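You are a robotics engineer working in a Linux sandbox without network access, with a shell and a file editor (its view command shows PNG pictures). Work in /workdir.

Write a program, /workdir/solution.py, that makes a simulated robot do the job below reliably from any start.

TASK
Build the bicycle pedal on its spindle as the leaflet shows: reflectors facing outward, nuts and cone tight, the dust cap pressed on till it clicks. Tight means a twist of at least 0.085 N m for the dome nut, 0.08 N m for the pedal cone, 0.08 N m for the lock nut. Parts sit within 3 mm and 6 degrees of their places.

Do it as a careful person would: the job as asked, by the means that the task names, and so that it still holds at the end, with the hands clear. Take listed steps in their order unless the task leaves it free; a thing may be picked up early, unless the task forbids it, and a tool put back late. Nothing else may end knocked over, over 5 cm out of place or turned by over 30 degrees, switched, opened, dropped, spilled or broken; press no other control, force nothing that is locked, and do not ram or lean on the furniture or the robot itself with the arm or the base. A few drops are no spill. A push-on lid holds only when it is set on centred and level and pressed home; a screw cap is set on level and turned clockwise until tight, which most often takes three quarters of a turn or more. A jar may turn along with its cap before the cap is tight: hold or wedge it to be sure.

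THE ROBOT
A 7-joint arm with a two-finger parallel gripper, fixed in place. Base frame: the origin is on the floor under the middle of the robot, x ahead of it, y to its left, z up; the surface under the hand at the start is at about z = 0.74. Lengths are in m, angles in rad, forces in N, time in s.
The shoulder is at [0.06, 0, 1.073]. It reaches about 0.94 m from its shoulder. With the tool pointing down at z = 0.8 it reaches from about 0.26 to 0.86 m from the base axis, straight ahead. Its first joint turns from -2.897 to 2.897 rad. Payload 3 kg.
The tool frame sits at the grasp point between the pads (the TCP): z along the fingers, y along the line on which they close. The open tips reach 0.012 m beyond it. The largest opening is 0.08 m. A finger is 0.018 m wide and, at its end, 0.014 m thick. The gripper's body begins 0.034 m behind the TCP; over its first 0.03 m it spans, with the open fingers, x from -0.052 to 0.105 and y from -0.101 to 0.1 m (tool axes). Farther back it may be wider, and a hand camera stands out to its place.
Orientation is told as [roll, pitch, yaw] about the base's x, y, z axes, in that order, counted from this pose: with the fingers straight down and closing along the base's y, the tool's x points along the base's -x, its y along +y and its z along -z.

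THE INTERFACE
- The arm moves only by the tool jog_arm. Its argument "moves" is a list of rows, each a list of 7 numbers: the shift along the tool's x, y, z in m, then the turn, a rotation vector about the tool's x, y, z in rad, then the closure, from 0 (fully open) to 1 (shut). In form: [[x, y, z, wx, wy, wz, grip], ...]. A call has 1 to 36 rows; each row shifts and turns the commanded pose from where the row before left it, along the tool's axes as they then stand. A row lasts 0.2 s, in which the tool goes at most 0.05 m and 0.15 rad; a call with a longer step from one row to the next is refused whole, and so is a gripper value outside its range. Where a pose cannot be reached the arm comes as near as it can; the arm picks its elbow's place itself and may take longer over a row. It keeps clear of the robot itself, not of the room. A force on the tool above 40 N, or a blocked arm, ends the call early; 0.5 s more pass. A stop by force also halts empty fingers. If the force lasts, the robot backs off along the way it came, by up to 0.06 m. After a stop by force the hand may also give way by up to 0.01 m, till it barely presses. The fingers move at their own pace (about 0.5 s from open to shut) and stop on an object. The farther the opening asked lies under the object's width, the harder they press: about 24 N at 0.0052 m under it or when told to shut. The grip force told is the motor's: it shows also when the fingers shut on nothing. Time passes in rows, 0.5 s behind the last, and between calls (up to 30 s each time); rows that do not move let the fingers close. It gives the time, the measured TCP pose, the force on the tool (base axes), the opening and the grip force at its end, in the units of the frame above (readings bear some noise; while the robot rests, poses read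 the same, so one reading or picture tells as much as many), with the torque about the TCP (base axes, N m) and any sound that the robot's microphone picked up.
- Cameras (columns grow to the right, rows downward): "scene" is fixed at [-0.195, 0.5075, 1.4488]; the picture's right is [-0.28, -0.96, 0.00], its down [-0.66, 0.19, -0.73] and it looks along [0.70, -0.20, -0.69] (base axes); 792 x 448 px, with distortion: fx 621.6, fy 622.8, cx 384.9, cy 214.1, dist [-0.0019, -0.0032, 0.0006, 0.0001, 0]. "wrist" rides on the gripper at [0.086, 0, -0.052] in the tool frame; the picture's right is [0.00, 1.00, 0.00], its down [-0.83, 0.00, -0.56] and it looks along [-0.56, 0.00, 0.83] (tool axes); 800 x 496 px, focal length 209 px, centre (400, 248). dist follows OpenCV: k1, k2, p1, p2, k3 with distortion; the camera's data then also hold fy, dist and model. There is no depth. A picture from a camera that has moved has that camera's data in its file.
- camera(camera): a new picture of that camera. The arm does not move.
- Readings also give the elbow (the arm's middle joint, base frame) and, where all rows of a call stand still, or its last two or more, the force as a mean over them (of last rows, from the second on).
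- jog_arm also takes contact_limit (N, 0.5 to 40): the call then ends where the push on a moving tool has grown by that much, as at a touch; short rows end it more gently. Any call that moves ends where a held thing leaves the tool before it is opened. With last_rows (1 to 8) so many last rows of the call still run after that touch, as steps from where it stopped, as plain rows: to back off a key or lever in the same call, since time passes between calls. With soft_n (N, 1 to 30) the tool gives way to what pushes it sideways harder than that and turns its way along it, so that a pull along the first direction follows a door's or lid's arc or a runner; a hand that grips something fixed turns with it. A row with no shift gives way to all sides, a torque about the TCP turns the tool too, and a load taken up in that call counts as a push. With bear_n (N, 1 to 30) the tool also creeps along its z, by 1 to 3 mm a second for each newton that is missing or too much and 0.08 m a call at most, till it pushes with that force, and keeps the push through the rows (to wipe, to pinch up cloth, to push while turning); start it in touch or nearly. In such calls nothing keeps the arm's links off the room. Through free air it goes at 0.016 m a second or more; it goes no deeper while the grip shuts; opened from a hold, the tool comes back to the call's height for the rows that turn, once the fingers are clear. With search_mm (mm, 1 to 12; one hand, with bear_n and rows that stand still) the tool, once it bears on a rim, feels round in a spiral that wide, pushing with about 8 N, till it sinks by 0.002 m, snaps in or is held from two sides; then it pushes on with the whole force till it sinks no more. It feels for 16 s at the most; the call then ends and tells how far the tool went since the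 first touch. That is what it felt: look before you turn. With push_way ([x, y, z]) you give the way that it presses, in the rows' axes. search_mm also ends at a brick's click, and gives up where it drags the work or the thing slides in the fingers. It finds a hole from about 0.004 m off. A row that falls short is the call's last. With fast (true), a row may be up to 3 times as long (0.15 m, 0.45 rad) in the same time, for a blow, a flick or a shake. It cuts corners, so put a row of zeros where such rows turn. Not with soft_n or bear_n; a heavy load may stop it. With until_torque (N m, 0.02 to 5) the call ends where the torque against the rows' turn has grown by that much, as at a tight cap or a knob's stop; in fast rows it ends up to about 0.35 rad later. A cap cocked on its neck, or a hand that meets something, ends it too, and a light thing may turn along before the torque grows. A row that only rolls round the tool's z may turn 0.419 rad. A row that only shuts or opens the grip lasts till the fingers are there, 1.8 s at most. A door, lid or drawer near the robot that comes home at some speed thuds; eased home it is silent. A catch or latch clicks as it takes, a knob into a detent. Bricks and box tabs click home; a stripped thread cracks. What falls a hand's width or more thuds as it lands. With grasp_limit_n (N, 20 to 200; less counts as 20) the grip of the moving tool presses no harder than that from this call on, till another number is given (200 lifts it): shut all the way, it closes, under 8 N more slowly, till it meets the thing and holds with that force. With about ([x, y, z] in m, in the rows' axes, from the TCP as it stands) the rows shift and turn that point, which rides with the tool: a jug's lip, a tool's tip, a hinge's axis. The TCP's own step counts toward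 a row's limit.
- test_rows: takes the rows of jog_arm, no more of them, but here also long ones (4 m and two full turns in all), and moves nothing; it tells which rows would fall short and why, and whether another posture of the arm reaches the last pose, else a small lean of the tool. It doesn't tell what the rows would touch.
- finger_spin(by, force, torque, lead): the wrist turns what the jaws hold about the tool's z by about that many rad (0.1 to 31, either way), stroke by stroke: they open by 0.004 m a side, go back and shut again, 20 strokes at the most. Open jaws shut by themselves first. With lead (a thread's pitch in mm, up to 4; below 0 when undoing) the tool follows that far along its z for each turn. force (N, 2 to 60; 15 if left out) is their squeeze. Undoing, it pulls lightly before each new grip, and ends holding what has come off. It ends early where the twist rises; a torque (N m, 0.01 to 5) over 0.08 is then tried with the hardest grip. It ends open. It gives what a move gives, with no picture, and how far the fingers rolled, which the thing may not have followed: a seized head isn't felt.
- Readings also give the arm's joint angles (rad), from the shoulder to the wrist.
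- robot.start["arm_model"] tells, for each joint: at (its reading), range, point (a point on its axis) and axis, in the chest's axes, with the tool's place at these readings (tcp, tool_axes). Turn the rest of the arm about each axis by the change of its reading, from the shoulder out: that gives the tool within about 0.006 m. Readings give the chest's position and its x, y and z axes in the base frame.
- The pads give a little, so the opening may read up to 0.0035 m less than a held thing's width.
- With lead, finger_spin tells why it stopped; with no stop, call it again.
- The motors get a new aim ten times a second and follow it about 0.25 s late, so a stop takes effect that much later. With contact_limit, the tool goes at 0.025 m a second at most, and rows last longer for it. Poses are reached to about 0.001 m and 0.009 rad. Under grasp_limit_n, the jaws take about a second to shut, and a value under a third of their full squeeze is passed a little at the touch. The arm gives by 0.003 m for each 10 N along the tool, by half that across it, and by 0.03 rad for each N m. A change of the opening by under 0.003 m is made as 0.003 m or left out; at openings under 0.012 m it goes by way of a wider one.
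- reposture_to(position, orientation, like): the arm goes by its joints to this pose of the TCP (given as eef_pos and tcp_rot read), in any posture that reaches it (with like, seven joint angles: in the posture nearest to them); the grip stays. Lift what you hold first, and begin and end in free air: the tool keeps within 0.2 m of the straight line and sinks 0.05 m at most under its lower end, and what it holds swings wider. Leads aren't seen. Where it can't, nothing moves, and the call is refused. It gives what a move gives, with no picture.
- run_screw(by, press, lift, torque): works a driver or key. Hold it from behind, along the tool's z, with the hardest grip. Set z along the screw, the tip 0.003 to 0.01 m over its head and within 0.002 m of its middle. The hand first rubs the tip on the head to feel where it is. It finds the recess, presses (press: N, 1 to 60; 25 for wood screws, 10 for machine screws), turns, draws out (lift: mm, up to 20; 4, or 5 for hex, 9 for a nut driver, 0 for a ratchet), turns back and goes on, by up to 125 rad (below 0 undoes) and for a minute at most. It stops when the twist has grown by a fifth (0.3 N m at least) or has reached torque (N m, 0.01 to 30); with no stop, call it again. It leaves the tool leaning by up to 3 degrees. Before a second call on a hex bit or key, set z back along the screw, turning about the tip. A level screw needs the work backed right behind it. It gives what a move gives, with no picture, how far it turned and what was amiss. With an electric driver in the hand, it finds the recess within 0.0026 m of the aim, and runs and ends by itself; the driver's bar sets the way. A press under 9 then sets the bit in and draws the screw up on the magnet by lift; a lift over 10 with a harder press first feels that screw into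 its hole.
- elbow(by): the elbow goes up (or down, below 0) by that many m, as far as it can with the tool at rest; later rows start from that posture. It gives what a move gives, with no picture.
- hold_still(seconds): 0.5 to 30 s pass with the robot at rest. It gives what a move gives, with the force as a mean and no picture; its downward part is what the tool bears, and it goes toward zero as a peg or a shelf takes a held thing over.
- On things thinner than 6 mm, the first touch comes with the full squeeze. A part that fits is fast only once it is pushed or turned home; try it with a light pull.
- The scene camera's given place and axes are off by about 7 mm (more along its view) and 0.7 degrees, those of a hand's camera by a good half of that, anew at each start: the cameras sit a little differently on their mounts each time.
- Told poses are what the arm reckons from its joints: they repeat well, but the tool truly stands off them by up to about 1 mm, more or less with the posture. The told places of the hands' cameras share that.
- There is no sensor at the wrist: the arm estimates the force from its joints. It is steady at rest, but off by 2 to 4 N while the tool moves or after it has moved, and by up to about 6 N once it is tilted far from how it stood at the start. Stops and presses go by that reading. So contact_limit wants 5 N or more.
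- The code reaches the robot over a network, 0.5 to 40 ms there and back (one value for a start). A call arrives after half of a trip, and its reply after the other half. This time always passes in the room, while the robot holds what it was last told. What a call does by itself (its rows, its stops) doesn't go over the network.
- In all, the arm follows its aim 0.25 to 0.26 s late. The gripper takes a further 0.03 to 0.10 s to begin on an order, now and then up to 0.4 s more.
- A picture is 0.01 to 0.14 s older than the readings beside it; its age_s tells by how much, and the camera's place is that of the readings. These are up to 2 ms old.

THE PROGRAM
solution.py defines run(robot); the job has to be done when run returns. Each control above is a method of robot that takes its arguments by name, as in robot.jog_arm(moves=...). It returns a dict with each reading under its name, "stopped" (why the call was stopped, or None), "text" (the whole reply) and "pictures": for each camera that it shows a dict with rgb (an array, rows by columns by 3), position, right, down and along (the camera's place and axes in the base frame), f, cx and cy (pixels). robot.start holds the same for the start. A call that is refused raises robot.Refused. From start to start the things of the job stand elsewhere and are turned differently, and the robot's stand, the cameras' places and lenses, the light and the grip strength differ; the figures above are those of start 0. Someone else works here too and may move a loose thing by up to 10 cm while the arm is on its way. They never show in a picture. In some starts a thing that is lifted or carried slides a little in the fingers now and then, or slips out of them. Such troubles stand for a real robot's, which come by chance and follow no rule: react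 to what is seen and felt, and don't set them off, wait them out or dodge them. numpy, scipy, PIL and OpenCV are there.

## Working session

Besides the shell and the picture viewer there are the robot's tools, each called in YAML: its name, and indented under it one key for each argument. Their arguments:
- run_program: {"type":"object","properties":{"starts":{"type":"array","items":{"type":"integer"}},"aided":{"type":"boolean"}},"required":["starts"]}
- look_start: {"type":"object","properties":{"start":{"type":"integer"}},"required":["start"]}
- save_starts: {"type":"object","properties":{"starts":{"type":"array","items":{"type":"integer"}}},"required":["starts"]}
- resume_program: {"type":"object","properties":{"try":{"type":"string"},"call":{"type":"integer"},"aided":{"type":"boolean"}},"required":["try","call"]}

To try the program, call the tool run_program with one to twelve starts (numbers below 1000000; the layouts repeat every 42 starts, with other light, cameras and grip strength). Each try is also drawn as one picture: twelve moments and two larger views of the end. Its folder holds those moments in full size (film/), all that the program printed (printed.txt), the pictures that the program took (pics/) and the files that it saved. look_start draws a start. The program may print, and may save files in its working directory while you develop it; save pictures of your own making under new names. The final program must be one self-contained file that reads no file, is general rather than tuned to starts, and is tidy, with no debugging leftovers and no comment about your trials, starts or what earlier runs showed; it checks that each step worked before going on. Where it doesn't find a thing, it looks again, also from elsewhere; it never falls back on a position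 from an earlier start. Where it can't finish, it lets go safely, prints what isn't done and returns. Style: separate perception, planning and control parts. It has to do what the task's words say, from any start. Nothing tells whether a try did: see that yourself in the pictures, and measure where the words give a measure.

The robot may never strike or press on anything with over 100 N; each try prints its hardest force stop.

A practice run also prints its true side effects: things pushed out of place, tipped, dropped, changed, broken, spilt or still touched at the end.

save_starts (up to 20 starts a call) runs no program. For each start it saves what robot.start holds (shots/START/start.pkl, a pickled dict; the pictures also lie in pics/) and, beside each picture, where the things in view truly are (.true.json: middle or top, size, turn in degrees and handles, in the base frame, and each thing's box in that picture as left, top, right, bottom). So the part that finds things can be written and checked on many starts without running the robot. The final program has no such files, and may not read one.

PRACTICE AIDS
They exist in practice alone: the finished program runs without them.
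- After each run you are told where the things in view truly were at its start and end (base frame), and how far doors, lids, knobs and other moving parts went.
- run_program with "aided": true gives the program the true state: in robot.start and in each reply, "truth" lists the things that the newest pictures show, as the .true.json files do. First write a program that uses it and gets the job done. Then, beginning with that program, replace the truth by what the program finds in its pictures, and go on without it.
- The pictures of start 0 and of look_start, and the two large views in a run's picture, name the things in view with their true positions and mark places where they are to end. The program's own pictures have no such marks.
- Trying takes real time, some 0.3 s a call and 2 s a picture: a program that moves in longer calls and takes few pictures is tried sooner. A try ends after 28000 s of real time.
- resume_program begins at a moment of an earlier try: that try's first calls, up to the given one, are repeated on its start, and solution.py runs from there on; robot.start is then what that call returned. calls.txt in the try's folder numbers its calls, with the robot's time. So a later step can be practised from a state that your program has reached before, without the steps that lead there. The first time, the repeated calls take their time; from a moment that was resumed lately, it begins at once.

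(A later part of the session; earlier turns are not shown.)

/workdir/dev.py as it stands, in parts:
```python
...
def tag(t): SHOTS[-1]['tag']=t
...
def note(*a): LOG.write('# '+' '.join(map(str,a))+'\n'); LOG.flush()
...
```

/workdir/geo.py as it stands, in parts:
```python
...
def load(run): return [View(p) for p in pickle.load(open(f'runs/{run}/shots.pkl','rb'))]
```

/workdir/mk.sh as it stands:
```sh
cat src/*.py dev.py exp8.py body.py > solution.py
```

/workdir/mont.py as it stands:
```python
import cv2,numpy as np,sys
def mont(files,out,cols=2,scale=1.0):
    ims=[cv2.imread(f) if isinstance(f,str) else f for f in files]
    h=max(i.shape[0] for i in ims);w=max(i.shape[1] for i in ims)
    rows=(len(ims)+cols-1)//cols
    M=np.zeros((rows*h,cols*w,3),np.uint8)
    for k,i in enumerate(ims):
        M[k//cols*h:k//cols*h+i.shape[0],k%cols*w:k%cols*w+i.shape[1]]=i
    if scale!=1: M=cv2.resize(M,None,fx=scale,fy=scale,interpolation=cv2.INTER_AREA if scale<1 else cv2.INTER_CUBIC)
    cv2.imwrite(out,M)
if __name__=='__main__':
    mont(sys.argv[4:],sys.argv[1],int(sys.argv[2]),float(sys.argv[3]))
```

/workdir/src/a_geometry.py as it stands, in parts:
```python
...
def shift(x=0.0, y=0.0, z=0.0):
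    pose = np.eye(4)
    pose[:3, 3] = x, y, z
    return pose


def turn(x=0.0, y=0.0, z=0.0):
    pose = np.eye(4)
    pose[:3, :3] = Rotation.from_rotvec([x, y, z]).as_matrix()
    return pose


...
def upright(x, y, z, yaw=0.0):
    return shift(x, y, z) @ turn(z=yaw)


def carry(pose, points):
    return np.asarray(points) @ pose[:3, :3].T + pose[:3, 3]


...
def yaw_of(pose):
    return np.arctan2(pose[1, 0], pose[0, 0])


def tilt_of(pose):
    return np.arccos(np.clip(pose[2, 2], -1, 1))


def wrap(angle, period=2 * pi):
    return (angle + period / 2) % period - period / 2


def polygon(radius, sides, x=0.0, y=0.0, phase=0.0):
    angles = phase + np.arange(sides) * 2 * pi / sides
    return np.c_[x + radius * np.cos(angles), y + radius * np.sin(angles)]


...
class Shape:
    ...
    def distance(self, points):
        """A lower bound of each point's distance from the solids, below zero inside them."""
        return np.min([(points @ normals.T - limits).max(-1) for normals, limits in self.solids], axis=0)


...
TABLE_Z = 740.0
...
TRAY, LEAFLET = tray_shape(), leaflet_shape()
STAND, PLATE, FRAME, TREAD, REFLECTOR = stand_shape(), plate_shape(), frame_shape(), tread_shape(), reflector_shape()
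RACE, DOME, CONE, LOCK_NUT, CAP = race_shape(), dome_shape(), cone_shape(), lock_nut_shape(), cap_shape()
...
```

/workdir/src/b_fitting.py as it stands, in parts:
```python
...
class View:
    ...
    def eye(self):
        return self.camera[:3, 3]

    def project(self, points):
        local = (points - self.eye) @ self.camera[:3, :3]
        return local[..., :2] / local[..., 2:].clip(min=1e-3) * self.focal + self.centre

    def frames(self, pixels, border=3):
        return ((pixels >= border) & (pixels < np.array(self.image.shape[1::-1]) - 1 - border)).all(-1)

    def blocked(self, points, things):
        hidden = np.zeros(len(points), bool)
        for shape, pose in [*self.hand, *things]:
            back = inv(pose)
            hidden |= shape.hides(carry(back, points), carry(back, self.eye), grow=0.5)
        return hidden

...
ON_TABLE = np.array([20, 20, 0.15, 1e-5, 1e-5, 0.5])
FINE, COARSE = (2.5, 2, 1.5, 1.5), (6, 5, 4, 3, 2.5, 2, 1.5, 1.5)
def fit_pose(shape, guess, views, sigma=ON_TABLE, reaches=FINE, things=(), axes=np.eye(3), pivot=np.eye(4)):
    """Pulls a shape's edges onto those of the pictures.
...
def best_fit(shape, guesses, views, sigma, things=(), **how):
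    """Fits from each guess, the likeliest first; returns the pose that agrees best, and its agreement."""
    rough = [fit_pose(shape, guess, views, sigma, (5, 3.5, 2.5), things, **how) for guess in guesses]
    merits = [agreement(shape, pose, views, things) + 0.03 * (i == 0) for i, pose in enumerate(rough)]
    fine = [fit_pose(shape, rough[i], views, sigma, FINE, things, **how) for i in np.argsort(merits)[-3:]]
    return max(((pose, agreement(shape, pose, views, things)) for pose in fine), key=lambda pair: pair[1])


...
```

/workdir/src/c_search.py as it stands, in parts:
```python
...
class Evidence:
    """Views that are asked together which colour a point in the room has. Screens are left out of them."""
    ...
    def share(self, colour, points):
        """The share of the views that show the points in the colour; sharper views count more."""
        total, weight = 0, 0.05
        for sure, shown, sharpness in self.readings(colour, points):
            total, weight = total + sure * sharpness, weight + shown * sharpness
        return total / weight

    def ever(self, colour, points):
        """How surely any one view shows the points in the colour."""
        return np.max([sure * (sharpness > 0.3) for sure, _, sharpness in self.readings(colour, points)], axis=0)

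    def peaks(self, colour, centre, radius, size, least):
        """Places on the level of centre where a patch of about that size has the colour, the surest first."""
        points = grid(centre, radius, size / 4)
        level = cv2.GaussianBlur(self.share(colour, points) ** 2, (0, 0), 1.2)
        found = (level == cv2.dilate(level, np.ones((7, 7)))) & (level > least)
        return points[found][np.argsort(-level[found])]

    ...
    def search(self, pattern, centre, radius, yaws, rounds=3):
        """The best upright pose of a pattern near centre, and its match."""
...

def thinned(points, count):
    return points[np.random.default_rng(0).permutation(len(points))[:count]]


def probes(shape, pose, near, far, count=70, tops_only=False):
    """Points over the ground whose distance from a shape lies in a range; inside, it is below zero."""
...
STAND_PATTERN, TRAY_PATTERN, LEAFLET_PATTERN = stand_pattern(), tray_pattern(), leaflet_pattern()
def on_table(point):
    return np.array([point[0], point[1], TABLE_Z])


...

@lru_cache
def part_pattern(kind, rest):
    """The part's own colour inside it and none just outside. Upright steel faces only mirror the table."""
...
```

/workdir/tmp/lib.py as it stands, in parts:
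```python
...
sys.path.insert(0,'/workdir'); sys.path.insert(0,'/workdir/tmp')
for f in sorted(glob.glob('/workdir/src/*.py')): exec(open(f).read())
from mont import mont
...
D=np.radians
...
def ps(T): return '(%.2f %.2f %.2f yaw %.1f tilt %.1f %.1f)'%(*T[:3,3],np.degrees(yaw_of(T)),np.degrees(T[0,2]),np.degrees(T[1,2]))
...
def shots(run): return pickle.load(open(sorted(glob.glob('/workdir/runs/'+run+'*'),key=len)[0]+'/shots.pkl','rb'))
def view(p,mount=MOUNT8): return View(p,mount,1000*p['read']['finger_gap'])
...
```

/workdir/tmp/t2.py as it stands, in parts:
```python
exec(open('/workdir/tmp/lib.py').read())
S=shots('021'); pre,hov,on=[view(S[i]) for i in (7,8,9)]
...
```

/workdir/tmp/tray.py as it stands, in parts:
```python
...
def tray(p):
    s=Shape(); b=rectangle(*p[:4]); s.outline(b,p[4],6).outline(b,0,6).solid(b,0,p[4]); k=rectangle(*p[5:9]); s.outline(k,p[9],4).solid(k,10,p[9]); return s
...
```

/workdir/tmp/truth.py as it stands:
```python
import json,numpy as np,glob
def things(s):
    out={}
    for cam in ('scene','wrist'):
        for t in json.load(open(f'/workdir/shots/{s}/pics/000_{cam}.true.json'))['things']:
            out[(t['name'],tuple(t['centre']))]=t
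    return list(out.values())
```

```bash
cd /workdir
cat > src/a_kit.py <<'E'


def resting(shape, *turns):
    """The poses of a shape that is turned in each of these ways and set on the ground."""
    poses = []
    for pose in turns:
        points = carry(pose, shape.skeleton)
        poses.append(shift(*-carry(pose, [0, 0, shape.middle[2]])[:2], -points[:, 2].min()) @ pose)
    return (np.eye(4), *poses)


def lying(*spins, tip=pi / 2):
    return [turn(y=tip) @ turn(z=spin) for spin in spins]


UPSIDE_DOWN = turn(y=pi)
ALL_ROUND, QUARTERS = tuple(np.arange(24) * pi / 12), tuple(np.arange(4) * pi / 2)


@dataclass(frozen=True, eq=False)
class Kind:
    """A kind of part, and how the hand holds it. Headings are the hand's, counted from the part's x."""
    name: str
    shape: Shape
    colour: str
    period: float               # turn about its bore after which it looks the same; 0 if it is round
    bore: float                 # radius of the hole or hollow in its top
    width: float                # between the jaws
    grip_height: float          # of the TCP over its foot, when it is fitted
    headings: tuple             # with which it can be fitted
    rests: tuple                # ways in which it can rest on the table, upright first
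    slant: float = 0.0          # how far the hand may lean when it is fitted
    steadiness: float = 0.03    # tilt from which it rights itself when it is let go
    spare_headings: tuple = ()  # with which it can be moved, but not fitted

    @property
    def tall(self):
        return self.grip_height > 40


RACE_KIND = Kind("ball race", RACE, "pale brass", 0, 5, 18.6, 12.3, ALL_ROUND, resting(RACE), slant=0.15)
FRAME_KIND = Kind("frame", FRAME, "steel", pi, 10, 24, 80, tuple(np.radians([-15, 15, 165, 195])),
                  resting(FRAME, *lying(pi / 2 - 0.09, pi / 2 + 0.09, tip=1.614), UPSIDE_DOWN), steadiness=0.08,
                  spare_headings=tuple(np.radians([-45, 45, 135, 225])))
TREAD_KIND = Kind("tread", TREAD, "black", 2 * pi, 0, 24, 70, (pi, 0), resting(TREAD, *lying(*QUARTERS), UPSIDE_DOWN),
                  steadiness=0.08, spare_headings=(pi / 2, -pi / 2))
REFLECTOR_KIND = Kind("reflector", REFLECTOR, "orange", 2 * pi, 0, 15.8, 59, (pi, 0),
                      resting(REFLECTOR, *lying(0, pi, pi / 2)), slant=0.1)
PLATE_KIND = Kind("end plate", PLATE, "steel", pi, 13, 31, 8, (0, pi), resting(PLATE), slant=0.1)
DOME_KIND = Kind("dome nut", DOME, "brass", 0, 0, 14, 12.8, ALL_ROUND, resting(DOME, *lying(0)), steadiness=0.35)
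CONE_KIND = Kind("cone", CONE, "dark steel", 0, 0, 20, 12.8, ALL_ROUND, resting(CONE, *lying(0), UPSIDE_DOWN),
                 steadiness=0.4)
LOCK_NUT_KIND = Kind("lock nut", LOCK_NUT, "steel", pi / 3, 4.8, 14, 12.8, ALL_ROUND[::4],
                     resting(LOCK_NUT, *lying(pi / 6)), steadiness=0.5)
CAP_KIND = Kind("dust cap", CAP, "black", 0, 0, 30, 32, ALL_ROUND, resting(CAP, *lying(0), UPSIDE_DOWN),
                steadiness=0.3)

LOOSE_KINDS = (FRAME_KIND, TREAD_KIND, TREAD_KIND, CAP_KIND, CONE_KIND, DOME_KIND, DOME_KIND, LOCK_NUT_KIND)
TRAY_PLACES = ((RACE_KIND, upright(91.5, 1.5, 20)), (RACE_KIND, upright(84.5, 64.5, 20)),
               (REFLECTOR_KIND, upright(15.9, 64.5, 10)), (REFLECTOR_KIND, upright(-35.9, 64.5, 10, pi)),
               (PLATE_KIND, upright(0, 0, 22)))


@dataclass(eq=False)
class Part:
    kind: Kind
    pose: np.ndarray            # as last known
    place: np.ndarray = None    # in the tray's frame, as long as it is there
    lost: bool = False
    fitted: bool = False
E
python3 - <<'E'
s=open('/workdir/src/c_search.py').read()
s=s.replace('''def thinned(points, count):
    return points[np.random.default_rng(0).permutation(len(points))[:count]]


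''','')
s=s[:s.index('@lru_cache\ndef part_pattern')]
s+='''def own_points(kind, pose):
    """Points that have a part's colour from wherever they are seen. Upright steel faces only mirror the table."""
    points = probes(kind.shape, pose, -99, -0.8, 400, tops_only=kind.colour == "steel")
    return points[norm(carry(inv(pose), points)[:, :2], axis=1) > kind.bore][:70]


@lru_cache
def part_pattern(kind, rest):
    pose = kind.rests[rest]
    return [(own_points(kind, pose), kind.colour, 1.0), (probes(kind.shape, pose, 2, 5), kind.colour, -1.0)]


def surroundings(shape, pose, margin=9.0):
    """Points on the table a margin outside a shape's footprint."""
    footprint, ways = carry(pose, shape.skeleton)[:, :2], polygon(1, 32)
    return np.c_[footprint[(ways @ footprint.T).argmax(1)] + margin * ways, np.full(32, TABLE_Z)]


def lookalikes(kind, pose):
    """The poses in which a part fills about the same room."""
    if kind.period < 2 * pi and tilt_of(pose) < 1:
        return [pose]
    middle = shift(*kind.shape.middle)
    spins = QUARTERS[::1 if kind is TREAD_KIND else 2] if kind.period == 2 * pi else (0,)
    flips = (np.eye(4), turn(x=pi)) if kind in (TREAD_KIND, DOME_KIND, CONE_KIND, CAP_KIND) else (np.eye(4),)
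    poses = [pose @ middle @ turn(z=spin) @ flip @ inv(middle) for flip in flips for spin in spins]
    return poses if tilt_of(pose) > 1 else poses[:len(spins)]


def settle(kind, guesses, views, screens):
    """The pose of a resting part that the nearest views bear out best, and its agreement with them."""
    middle = carry(guesses[0], [kind.shape.middle])
    views = [view for view in views if view.frames(view.project(middle), 8)[0] and not view.blocked(middle, screens)[0]]
    views = sorted(views, key=lambda view: norm(view.eye - middle))[:4]
    if not views:
        return guesses[0], 0.0
    standing = tilt_of(guesses[0]) < 0.5
    sigma = ON_TABLE * [1, 1, 1, 1, 1, 1e-4 if standing and not kind.period else 1]
    if kind is REFLECTOR_KIND and standing:
        sigma = np.array([5, 5, 0.2, 0.015, 0.015, 0.15])
    return best_fit(kind.shape, guesses, views, sigma, screens, pivot=shift(*kind.shape.middle))


def sightings(evidence, kind, rests, seed, screens):
    """(pose, merit) for each way of resting in which a part of that kind may be near the seed."""
    for rest in rests:
        period = kind.period if rest == 0 else 2 * pi
        yaws = np.arange(0, period - 0.01, pi / 12) if period else [0]
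        footprint = norm(carry(kind.rests[rest], kind.shape.skeleton)[:, :2], axis=1).max()
        pose, match = evidence.search(part_pattern(kind, rest), seed, 0.8 * footprint, yaws, 4)
        pose = pose @ kind.rests[rest]
        around = surroundings(kind.shape, pose)
        covered = np.any([shape.distance(carry(inv(at), around + [0, 0, 2])) < 5 for shape, at in screens], axis=0)
        bare = np.maximum(evidence.ever("table", around[None])[0], covered).mean()
        if match > 0.2 and bare > 0.55:
            pose, score = settle(kind, lookalikes(kind, pose), evidence.views, screens)
            yield pose, match + score - 0.6 * (1 - bare)


def find_parts(views, parts, centre, screens, any_way):
    """Gives each of the lost parts the best sighting of its kind on the table, if there is a convincing one."""
    evidence, found = Evidence(views, screens), []
    for colour in sorted({part.kind.colour for part in parts}):
        seeds = evidence.peaks(colour, on_table(centre) + [0, 0, 5], 520, 12, 0.1)[:60]
        if len(seeds):
            seeds = seeds[evidence.share("table", seeds[:, None] + np.c_[polygon(32, 16), [-5] * 16]).mean(1) > 0.2]
        for kind in {part.kind.name: part.kind for part in parts if part.kind.colour == colour}.values():
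            rests = range(len(kind.rests) if any_way else 1)
            found += [(kind, *sighting) for seed in seeds
                      for sighting in sightings(evidence, kind, rests, on_table(seed), screens)]
    taken = []
    for kind, pose, merit in sorted(found, key=lambda sighting: -sighting[2]):
        part = next((part for part in parts if part.lost and part.kind is kind), None)
        middle = carry(pose, kind.shape.middle)
        if merit > 0.85 and part and all(shape.distance(carry(inv(at), middle)) > 4 for shape, at in taken):
            part.pose, part.lost, part.place = pose, False, None
            taken.append((kind.shape, pose))
            note('found', kind.name, ps(pose), '%.2f' % merit)  #D
'''
open('/workdir/src/c_search.py','w').write(s)
s=open('/workdir/tmp/lib.py').read()
s=s.replace("for f in sorted","NOTES=[]\ndef note(*a): NOTES.append(' '.join(map(str,a)))\ndef tag(t): pass\nfor f in sorted",1)
open('/workdir/tmp/lib.py','w').write(s)
E
mv src/f_job.py tmp/f_job_old.py
cat > tmp/s3.py <<'E'
exec(open('tmp/lib.py').read())
import time
cal=pickle.load(open('tmp/cal.pkl','rb'))
NAME={'pedal frame':FRAME_KIND,'rubber tread':TREAD_KIND,'dome nut':DOME_KIND,'pedal cone':CONE_KIND,'lock nut':LOCK_NUT_KIND,'dust cap':CAP_KIND}
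for s in cal:
    S=shots('024_start%d'%s); tray,_,lf=S[0]['found']; st,m=cal[s]; V=[view(p,m) for p in S]; t0=time.time()
    E=Evidence(V); tray=E.search(TRAY_PATTERN,tray[:3,3],12,yaw_of(tray)+np.arange(-2,3)*.04,3)[0]; lf=E.search(LEAFLET_PATTERN,lf[:3,3],15,yaw_of(lf)+np.arange(-2,3)*.03,3)[0]
    tray2=fit_pose(TRAY,tray,V,ON_TABLE,COARSE)
    P=[Part(k,st,lost=True) for k in LOOSE_KINDS]; NOTES.clear()
    find_parts(V,P,st[:3,3],[(STAND,st),(LEAFLET,lf),(TRAY,tray)]+[(k.shape,tray@p) for k,p in TRAY_PLACES],len(sys.argv)>1)
    T=[(NAME[t['name']],1000*np.array(t['centre']),D(t['yaw'])) for t in things(s) if t['name'] in NAME]
    out=[]
    for p in P:
        k,c,y=min((t for t in T if t[0] is p.kind),key=lambda t:norm(t[1]-carry(p.pose,p.kind.shape.middle)))
        out.append(k.name[:4]+(' LOST' if p.lost else ' %.0f'%norm((c-carry(p.pose,k.shape.middle))[:2])+('/%.0f'%np.degrees(wrap(yaw_of(p.pose)-y,k.period)) if k.period else '')+(' TILT' if tilt_of(p.pose)>.1 else '')))
    pl=[t for t in things(s) if t['name']=='end plate'][0]
    print(s,'%.0fs'%(time.time()-t0),', '.join(out),'min merit',min(n[-4:] for n in NOTES),'tray',(tray[:2,3]-1000*np.array(pl['centre'][:2])).round(),(tray2[:2,3]-1000*np.array(pl['centre'][:2])).round(), ps(lf@shift(y=96.5)) if s in(10,35) else '')
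E
python3 tmp/s3.py; python3 tmp/s3.py any
```

```text
0 4s fram 1/0, trea 1/0, trea 1/0, dust 1, cone LOST, dome 1, dome 1, lock 1/1 min merit 1.08 tray [ 1. -1.] [1. 0.] 
2 4s fram 2/0, trea 1/-0, trea 2/-0, dust 2, cone LOST, dome 1, dome 2, lock 2/0 min merit 1.25 tray [ 1. -1.] [ 1. -1.] 
6 4s fram 1/0, trea 1/1, trea 0/0, dust 1, cone 0, dome 0, dome 0, lock 2/1 min merit 1.12 tray [-0. -2.] [-0. -0.] 
7 4s fram 0/0, trea 1/-0, trea 1/0, dust 1, cone 1, dome 0, dome 0, lock 1/-1 min merit 1.19 tray [2. 2.] [1. 0.] 
10 4s fram 1/-0, trea 0/-1, trea 1/0, dust 0, cone LOST, dome 0, dome 1, lock LOST min merit 1.34 tray [ 1. -1.] [ 1. -0.] (921.43 143.08 740.00 yaw -87.8 tilt 0.0 0.0)
16 4s fram 1/-0, trea 1/-1, trea 3/62, dust 1, cone LOST, dome 1, dome 0, lock 0/-4 min merit 0.91 tray [2. 1.] [1. 0.] 
22 4s fram 1/-0, trea 1/-0, trea 1/0, dust 1, cone 1, dome 1, dome 1, lock 1/-1 min merit 1.19 tray [ 1. -2.] [ 1. -0.] 
27 4s fram 2/-0, trea 1/0, trea 1/-0, dust 1, cone LOST, dome 1, dome 1, lock 0/-2 min merit 1.17 tray [ 2. -0.] [ 0. -1.] 
28 3s fram LOST, trea 1/1, trea 1/1, dust 1, cone LOST, dome 1, dome 1, lock LOST min merit 1.25 tray [ 1. -2.] [-0. -1.] 
35 4s fram 1/-0, trea 1/0, trea 1/0, dust 1, cone LOST, dome 1, dome 1, lock LOST min merit 1.18 tray [ 1. -1.] [1. 1.] (822.11 295.70 740.00 yaw -91.1 tilt 0.0 0.0)
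36 4s fram 1/-0, trea 1/-0, trea 1/0, dust 1, cone 0, dome 1, dome 1, lock LOST min merit 1.35 tray [-0.  1.] [-0.  2.] 
37 4s fram 1/-0, trea 1/-0, trea 1/1, dust 1, cone LOST, dome 2, dome 1, lock 1/0 min merit 1.10 tray [-2. -0.] [-0. -0.] 
0 17s fram 1/0, trea 1/0, trea 1/0, dust 2 TILT, cone LOST, dome 1, dome 1, lock 1/1 min merit 1.08 tray [ 1. -1.] [1. 0.] 
2 17s fram 2/0, trea 1/-0, trea 2/-0, dust 2 TILT, cone LOST, dome 1, dome 2, lock 2/0 min merit 1.27 tray [ 1. -1.] [ 1. -1.] 
6 17s fram 1/0, trea 1/1, trea 0/0 TILT, dust 1 TILT, cone 0, dome 0, dome 0, lock 2/1 min merit 1.12 tray [-0. -2.] [-0. -0.] 
7 21s fram 0/0, trea 1/0, trea 1/-0, dust 1, cone 1, dome 0, dome 0, lock 1/-1 min merit 1.19 tray [2. 2.] [1. 0.] 
10 19s fram 1/-0, trea 0/-1, trea 1/0, dust 0 TILT, cone LOST, dome 0, dome 1, lock 221/28 TILT min merit 0.92 tray [ 1. -1.] [ 1. -0.] (921.43 143.08 740.00 yaw -87.8 tilt 0.0 0.0)
16 18s fram 1/-0, trea 1/-1, trea 2/-100 TILT, dust 1, cone LOST, dome 1, dome 0, lock 0/-4 min merit 1.03 tray [2. 1.] [1. 0.] 
22 21s fram 1/-0, trea 1/-0, trea 1/0, dust 1, cone 1, dome 1, dome 1, lock 1/-1 min merit 1.28 tray [ 1. -2.] [ 1. -0.] 
27 20s fram 2/-0, trea 1/0, trea 1/-0, dust 1, cone LOST, dome 1, dome 1, lock 0/-2 min merit 1.25 tray [ 2. -0.] [ 0. -1.] 
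28 18s fram LOST, trea 1/1, trea 1/1, dust 1 TILT, cone LOST, dome 1, dome 1, lock 151/22 TILT min merit 0.85 tray [ 1. -2.] [-0. -1.] 
35 19s fram 1/-0, trea 1/-180 TILT, trea 1/0, dust 1 TILT, cone LOST, dome 1, dome 1, lock LOST min merit 1.18 tray [ 1. -1.] [1. 1.] (822.11 295.70 740.00 yaw -91.1 tilt 0.0 0.0)
36 23s fram 1/-0, trea 1/-0, trea 1/0, dust 1, cone 0, dome 1, dome 1, lock LOST min merit 1.35 tray [-0.  1.] [-0.  2.] 
37 21s fram 1/-0, trea 1/-0, trea 1/1, dust 1 TILT, cone LOST, dome 2, dome 1, lock 1/0 min merit 1.10 tray [-2. -0.] [-0. -0.] 
```

```bash
cd /workdir && ls && wc -l src/*.py && cat src/a_geometry.py src/a_kit.py
```

```text
body.py
dev.py
exp8.py
explib.py
geo.py
mk.sh
mont.py
pics
runs
shots
solution.py
src
start0
tmp
vw.py
  311 src/a_geometry.py
   70 src/a_kit.py
  169 src/b_fitting.py
  246 src/c_search.py
  145 src/d_planning.py
  104 src/e_arm.py
 1045 total
"""Builds the rubber-block bicycle pedal on its spindle.

Lengths are in mm, angles in rad, and poses are 4x4 matrices in the base frame.
"""
from dataclasses import dataclass, field
from functools import cached_property, lru_cache

import cv2
import numpy as np
from numpy import pi
from numpy.linalg import inv, norm
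from scipy.ndimage import gaussian_filter1d
from scipy.spatial.transform import Rotation


# ======================================================================================
# Geometry
# ======================================================================================

def shift(x=0.0, y=0.0, z=0.0):
    pose = np.eye(4)
    pose[:3, 3] = x, y, z
    return pose


def turn(x=0.0, y=0.0, z=0.0):
    pose = np.eye(4)
    pose[:3, :3] = Rotation.from_rotvec([x, y, z]).as_matrix()
    return pose


def make_pose(axes, place):
    pose = shift(*place)
    pose[:3, :3] = Rotation.from_matrix(axes).as_matrix()
    return pose


def upright(x, y, z, yaw=0.0):
    return shift(x, y, z) @ turn(z=yaw)


def carry(pose, points):
    return np.asarray(points) @ pose[:3, :3].T + pose[:3, 3]


def rotvec(pose):
    return Rotation.from_matrix(pose[:3, :3]).as_rotvec()


def yaw_of(pose):
    return np.arctan2(pose[1, 0], pose[0, 0])


def tilt_of(pose):
    return np.arccos(np.clip(pose[2, 2], -1, 1))


def wrap(angle, period=2 * pi):
    return (angle + period / 2) % period - period / 2


def polygon(radius, sides, x=0.0, y=0.0, phase=0.0):
    angles = phase + np.arange(sides) * 2 * pi / sides
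    return np.c_[x + radius * np.cos(angles), y + radius * np.sin(angles)]


def rectangle(x0, x1, y0, y1):
    return np.array([[x0, y0], [x1, y0], [x1, y1], [x0, y1]], float)


class Shape:
    """A rigid model: sampled sharp edges, upright round rods, and convex solids that hide them."""

    def __init__(self):
        self.points, self.tangents, self.rods, self.solids, self.corners = [], [], [], [], []

    def line(self, start, end, count):
        start, end = np.array(start, float), np.array(end, float)
        self.points += [start + t * (end - start) for t in (np.arange(count) + 1) / (count + 1)]
        self.tangents += [(end - start) / norm(end - start)] * count
        return self

    def arc(self, radius, z, angles, x=0.0, y=0.0):
        self.points += [[x + radius * np.cos(a), y + radius * np.sin(a), z] for a in angles]
        self.tangents += [[-np.sin(a), np.cos(a), 0] for a in angles]
        return self

    def ring(self, radius, z, count, x=0.0, y=0.0):
        return self.arc(radius, z, np.arange(count) * 2 * pi / count, x, y)

    def outline(self, corners, z, spacing):
        for a, b in zip(corners, np.roll(corners, -1, 0)):
            self.line([*a, z], [*b, z], max(2, round(norm(b - a) / spacing)))
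        return self

    def solid(self, corners, z0, z1, pose=np.eye(4)):
        sides = np.roll(corners, -1, 0) - corners
        normals = np.c_[sides[:, 1], -sides[:, 0]] / norm(sides, axis=1)[:, None]
        limits = np.r_[(normals * corners).sum(1), z1, -z0]
        normals = np.r_[np.c_[normals, np.zeros(len(normals))], [[0, 0, 1], [0, 0, -1]]] @ pose[:3, :3].T
        self.solids.append((normals, limits + normals @ pose[:3, 3]))
        self.corners.append(carry(pose, [[*corner, z] for z in (z0, z1) for corner in corners]))
        return self

    def uprights(self, corners, z0, z1, count):
        for corner in corners:
            self.line([*corner, z0], [*corner, z1], count)
        return self

    def rod(self, radius, z0, z1, count, x=0.0, y=0.0):
        self.rods.append((x, y, radius, np.linspace(z0, z1, count + 2)[1:-1]))
        return self.solid(polygon(radius, 16, x, y), z0, z1)

    @cached_property
    def wireframes(self):
        """For each solid, points all along its edges."""
        frames = []
        for corners in self.corners:
            low, high = np.split(corners, 2)
            ends = zip(np.r_[low, high, low], np.r_[np.roll(low, 1, 0), np.roll(high, 1, 0), high])
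            frames.append(np.concatenate([np.linspace(a, b, 2 + int(norm(b - a) / 10)) for a, b in ends]))
        return frames

    @cached_property
    def skeleton(self):
        points = np.concatenate(self.wireframes)
        return points[np.unique(np.round(points / 3), axis=0, return_index=True)[1]]

    @cached_property
    def middle(self):
        return (self.skeleton.min(0) + self.skeleton.max(0)) / 2

    @cached_property
    def radius(self):
        return norm(self.skeleton - self.middle, axis=1).max()

    def edges(self, eye):
        """Points and tangents of all edges, with the rods' outlines as seen from eye."""
        points, tangents = [np.reshape(self.points, (-1, 3))], [np.reshape(self.tangents, (-1, 3))]
        for x, y, radius, heights in self.rods:
            way = eye[:2] - [x, y]
            half = np.arccos(min(1, radius / norm(way)))
            for angle in np.arctan2(way[1], way[0]) + np.array([-half, half]):
                foot = [x + radius * np.cos(angle), y + radius * np.sin(angle), 0]
                points.append(foot + np.outer(heights, [0, 0, 1]))
                tangents.append(np.tile([0, 0, 1.0], (len(heights), 1)))
        return np.concatenate(points), np.concatenate(tangents)

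    def hides(self, points, eye, grow=-0.25):
        hidden = np.zeros(len(points), bool)
        for normals, limits in self.solids:
            outside, rate = points @ normals.T - limits - grow, (eye - points) @ normals.T
            crossing = -outside / np.where(rate == 0, 1e-12, rate)
            enter = np.where(rate < 0, crossing, 0).max(1).clip(min=0)
            leave = np.where(rate >= 0, crossing, 1).min(1).clip(max=1)
            hidden |= enter < leave
        return hidden

    def distance(self, points):
        """A lower bound of each point's distance from the solids, below zero inside them."""
        return np.min([(points @ normals.T - limits).max(-1) for normals, limits in self.solids], axis=0)


# ---- The kit. Each part has its origin at the foot of its bore, and z up. ----

TABLE_Z = 740.0
SPINDLE_TIP = 143.0
ROD_X, ROD_TIP = 28.0, 83.0
SIDES = (-1, 1)
STAND_BASE, TRAY_BOARD = rectangle(-62, 62, -36, 36), rectangle(-62, 122, -32, 91.3)


def stand_shape():
    shape = Shape()
    base, block = STAND_BASE, rectangle(-31.4, 31.4, -20.5, 20.5)
    shape.outline(base, 0.5, 6).outline(base, 7.3, 6).solid(base, 0, 7.3)
    shape.outline(block, 28.6, 8).solid(block, 7, 28.6)
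    for a in SIDES:
        for b in SIDES:
            shape.outline(polygon(5.2, 6, 49 * a, 23 * b, pi / 6), 11.6, 1.7)
            shape.rod(2.9, 29, 40, 3, 24 * a, 15.85 * b).ring(1.45, 41.4, 8, 24 * a, 15.85 * b)
    shape.rod(8.8, 29, 36.7, 2).ring(8.8, 36.7, 16)
    shape.rod(4.5, 37, 119.1, 24).ring(4.5, 119.1, 20)
    return shape.rod(3.95, 119, 141.2, 14).ring(3.95, 141.2, 20).ring(3.0, SPINDLE_TIP, 24)


def add_plate(shape, z):
    for a in SIDES:
        shape.line([44 * a, -8, z], [44 * a, 8, z], 8).arc(15.5, z, a * np.linspace(1.02, 2.12, 8))
        for b in SIDES:
            shape.line([10 * a, 12.05 * b, z], [40 * a, 12.05 * b, z], 12)
            shape.arc(5, z, np.arctan2(b, a) + np.array([-0.45, 0, 0.45]), 39 * a, 7.05 * b)
    return shape.solid(rectangle(-44, 44, -12, 12), 0, z).solid(polygon(15.5, 16), 0, z)


def plate_shape():
    shape = add_plate(Shape(), 4).ring(12.45, 4, 36)
    return shape.ring(2.95, 4, 14, ROD_X).ring(2.95, 4, 14, -ROD_X)


def frame_shape():
    shape = add_plate(Shape(), 2.8)
    shape.rod(12, 3, 79.3, 14).ring(11.95, 82.3, 36).ring(10, 83.3, 32).ring(5.1, 79.3, 20)
    for side in SIDES:
        x = ROD_X * side
        shape.rod(2.5, 3, 72.5, 10, x).ring(2.5, 72.5, 12, x).rod(2.5, 72.5, 80.5, 5, x).ring(1.6, ROD_TIP, 12, x)
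    return shape


def tread_shape():
    slot = np.array([[15, 5.5], [11.7, 5.5], [11.7, 8.5], [7.7, 8.5]])
    block = rectangle(-12, 15, -11.95, 11.95)
    top = np.r_[block[:2], slot * [1, -1], slot[::-1], block[2:]]
    shape = Shape().outline(top, 68, 1.8).ring(3.1, 68, 20).outline(block, 0, 3)
    return shape.uprights(block, 0, 68, 14).solid(block, 0, 68)


def reflector_shape():
    back, lens = rectangle(-1.4, 1.4, -7.9, 7.9), rectangle(1.4, 4.8, -5, 5)
    shape = Shape().outline(back, 59, 1.2).outline(lens, 58.7, 1.2).outline(back, 0, 2)
    shape.uprights(back, 0, 59, 14).uprights(lens[1:3], 0, 58.7, 14)
    return shape.solid(back, 0, 59).solid(lens, 0, 58.7)


def race_shape():
    return Shape().ring(9.3, 4.1, 40).ring(4.85, 4.1, 28).ring(9.3, 0.9, 24).solid(polygon(9.3, 16), 0.9, 4.1)


def dome_shape():
    shape = Shape().ring(6.9, 0, 28).rod(7, 0, 10, 8)
    return shape.ring(6.6, 10.2, 28)


def cone_shape():
    return Shape().ring(9.9, 10, 36).ring(4.2, 10, 28).ring(9.9, 1.5, 28).rod(10, 1.5, 10, 5)


def lock_nut_shape():
    corners = polygon(8, 6)
    shape = Shape().outline(corners, 8, 1.3).ring(4.45, 8, 28).outline(corners, 0, 3)
    return shape.uprights(corners, 0, 8, 2).solid(corners, 0, 8)


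def cap_shape():
    return Shape().ring(14.9, 0, 36).ring(14.9, 31.4, 36).rod(14.9, 0, 31.4, 14)


def tray_shape():
    """The origin lies under the end plate's middle."""
    board, block = TRAY_BOARD, rectangle(-55, 35, 45.7, 83.2)
    shape = Shape().outline(board, 9.5, 6).outline(board, 0, 6).solid(board, 0, 9.5)
    return shape.outline(block, 25.7, 6).solid(block, 9.5, 25.7)


def leaflet_shape():
    """A sheet that leans on a prop. The origin is the middle of its front foot, and y points to its back."""
    shape = Shape().solid(np.array([[0, 0], [193, 0], [165, 265]]), -210, 210, turn(z=pi / 2) @ turn(x=pi / 2))
    corners = np.array([[-210, 0, 0], [210, 0, 0], [210, 165, 265], [-210, 165, 265]])
    for a, b in zip(corners, np.roll(corners, 1, 0)):
        shape.line(a, b, 30)
    return shape


TRAY, LEAFLET = tray_shape(), leaflet_shape()
STAND, PLATE, FRAME, TREAD, REFLECTOR = stand_shape(), plate_shape(), frame_shape(), tread_shape(), reflector_shape()
RACE, DOME, CONE, LOCK_NUT, CAP = race_shape(), dome_shape(), cone_shape(), lock_nut_shape(), cap_shape()

# ---- The hand, in the tool frame. ----

TIP = 12.0
OPEN = 80.0
CAMERA_MOUNT = make_pose(np.array([[0, 1, 0], [-0.8275, 0, -0.5615], [-0.5615, 0, 0.8275]]).T, (86, 0, -52))
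POINTING_DOWN = turn(y=pi)
SHOULDER = np.array([60.0, 0.0, 1073.0])
TWIST_MIDDLE, TWIST_SPAN = pi / 4, 2.86


def tool_pose(place, heading, lean=0.0):
    """The hand camera looks along heading, and lean swings the fingertips that way."""
    return upright(*place, heading) @ turn(y=-lean) @ POINTING_DOWN


def heading_of(tool):
    return np.arctan2(-tool[0, 1], tool[1, 1])


def bearing_of(place):
    return np.arctan2(place[1] - SHOULDER[1], place[0] - SHOULDER[0])


def twist_of(tool):
    """The heading counted from the arm's own direction, within the wrist's range."""
    return wrap(heading_of(tool) - bearing_of(tool[:3, 3]) - TWIST_MIDDLE) + TWIST_MIDDLE


def swivel_between(start, goal):
    """The turn about the vertical from one tool pose to another, the way round that the wrist can go."""
    return twist_of(goal) - twist_of(start) + wrap(bearing_of(goal[:3, 3]) - bearing_of(start[:3, 3]))


@lru_cache
def hand_shape(gap):
    shape = Shape().solid(rectangle(-24, 24, -101, 101), -100, -34).solid(rectangle(-52, -28, -21, 21), -92, -53)
    for side in SIDES:
        for inner, outer, z0, z1 in ((0, 13.5, -6, TIP), (7, 20, -16, -6), (10, 26, -34, -16)):
            y0, y1 = sorted((side * (gap / 2 + inner), side * (gap / 2 + outer)))
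            shape.solid(rectangle(-9, 9, y0, y1), z0, z1)
    return shape


CAMERA_HOUSING = Shape().solid(rectangle(78, 112, -16, 16), -78, -40).solid(rectangle(30, 90, -6, 6), -115, -62)


def resting(shape, *turns):
    """The poses of a shape that is turned in each of these ways and set on the ground."""
    poses = []
    for pose in turns:
        points = carry(pose, shape.skeleton)
        poses.append(shift(*-carry(pose, [0, 0, shape.middle[2]])[:2], -points[:, 2].min()) @ pose)
    return (np.eye(4), *poses)


def lying(*spins, tip=pi / 2):
    return [turn(y=tip) @ turn(z=spin) for spin in spins]


UPSIDE_DOWN = turn(y=pi)
ALL_ROUND, QUARTERS = tuple(np.arange(24) * pi / 12), tuple(np.arange(4) * pi / 2)


@dataclass(frozen=True, eq=False)
class Kind:
    """A kind of part, and how the hand holds it. Headings are the hand's, counted from the part's x."""
    name: str
    shape: Shape
    colour: str
    period: float               # turn about its bore after which it looks the same; 0 if it is round
    bore: float                 # radius of the hole or hollow in its top
    width: float                # between the jaws
    grip_height: float          # of the TCP over its foot, when it is fitted
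    headings: tuple             # with which it can be fitted
    rests: tuple                # ways in which it can rest on the table, upright first
    slant: float = 0.0          # how far the hand may lean when it is fitted
    steadiness: float = 0.03    # tilt from which it rights itself when it is let go
    spare_headings: tuple = ()  # with which it can be moved, but not fitted

    @property
    def tall(self):
        return self.grip_height > 40


RACE_KIND = Kind("ball race", RACE, "pale brass", 0, 5, 18.6, 12.3, ALL_ROUND, resting(RACE), slant=0.15)
FRAME_KIND = Kind("frame", FRAME, "steel", pi, 10, 24, 80, tuple(np.radians([-15, 15, 165, 195])),
                  resting(FRAME, *lying(pi / 2 - 0.09, pi / 2 + 0.09, tip=1.614), UPSIDE_DOWN), steadiness=0.08,
                  spare_headings=tuple(np.radians([-45, 45, 135, 225])))
TREAD_KIND = Kind("tread", TREAD, "black", 2 * pi, 0, 24, 70, (pi, 0), resting(TREAD, *lying(*QUARTERS), UPSIDE_DOWN),
                  steadiness=0.08, spare_headings=(pi / 2, -pi / 2))
REFLECTOR_KIND = Kind("reflector", REFLECTOR, "orange", 2 * pi, 0, 15.8, 59, (pi, 0),
                      resting(REFLECTOR, *lying(0, pi, pi / 2)), slant=0.1)
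PLATE_KIND = Kind("end plate", PLATE, "steel", pi, 13, 31, 8, (0, pi), resting(PLATE), slant=0.1)
DOME_KIND = Kind("dome nut", DOME, "brass", 0, 0, 14, 12.8, ALL_ROUND, resting(DOME, *lying(0)), steadiness=0.35)
CONE_KIND = Kind("cone", CONE, "dark steel", 0, 0, 20, 12.8, ALL_ROUND, resting(CONE, *lying(0), UPSIDE_DOWN),
                 steadiness=0.4)
LOCK_NUT_KIND = Kind("lock nut", LOCK_NUT, "steel", pi / 3, 4.8, 14, 12.8, ALL_ROUND[::4],
                     resting(LOCK_NUT, *lying(pi / 6)), steadiness=0.5)
CAP_KIND = Kind("dust cap", CAP, "black", 0, 0, 30, 32, ALL_ROUND, resting(CAP, *lying(0), UPSIDE_DOWN),
                steadiness=0.3)

LOOSE_KINDS = (FRAME_KIND, TREAD_KIND, TREAD_KIND, CAP_KIND, CONE_KIND, DOME_KIND, DOME_KIND, LOCK_NUT_KIND)
TRAY_PLACES = ((RACE_KIND, upright(91.5, 1.5, 20)), (RACE_KIND, upright(84.5, 64.5, 20)),
               (REFLECTOR_KIND, upright(15.9, 64.5, 10)), (REFLECTOR_KIND, upright(-35.9, 64.5, 10, pi)),
               (PLATE_KIND, upright(0, 0, 22)))


@dataclass(eq=False)
class Part:
    kind: Kind
    pose: np.ndarray            # as last known
    place: np.ndarray = None    # in the tray's frame, as long as it is there
    lost: bool = False
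    fitted: bool = False
```

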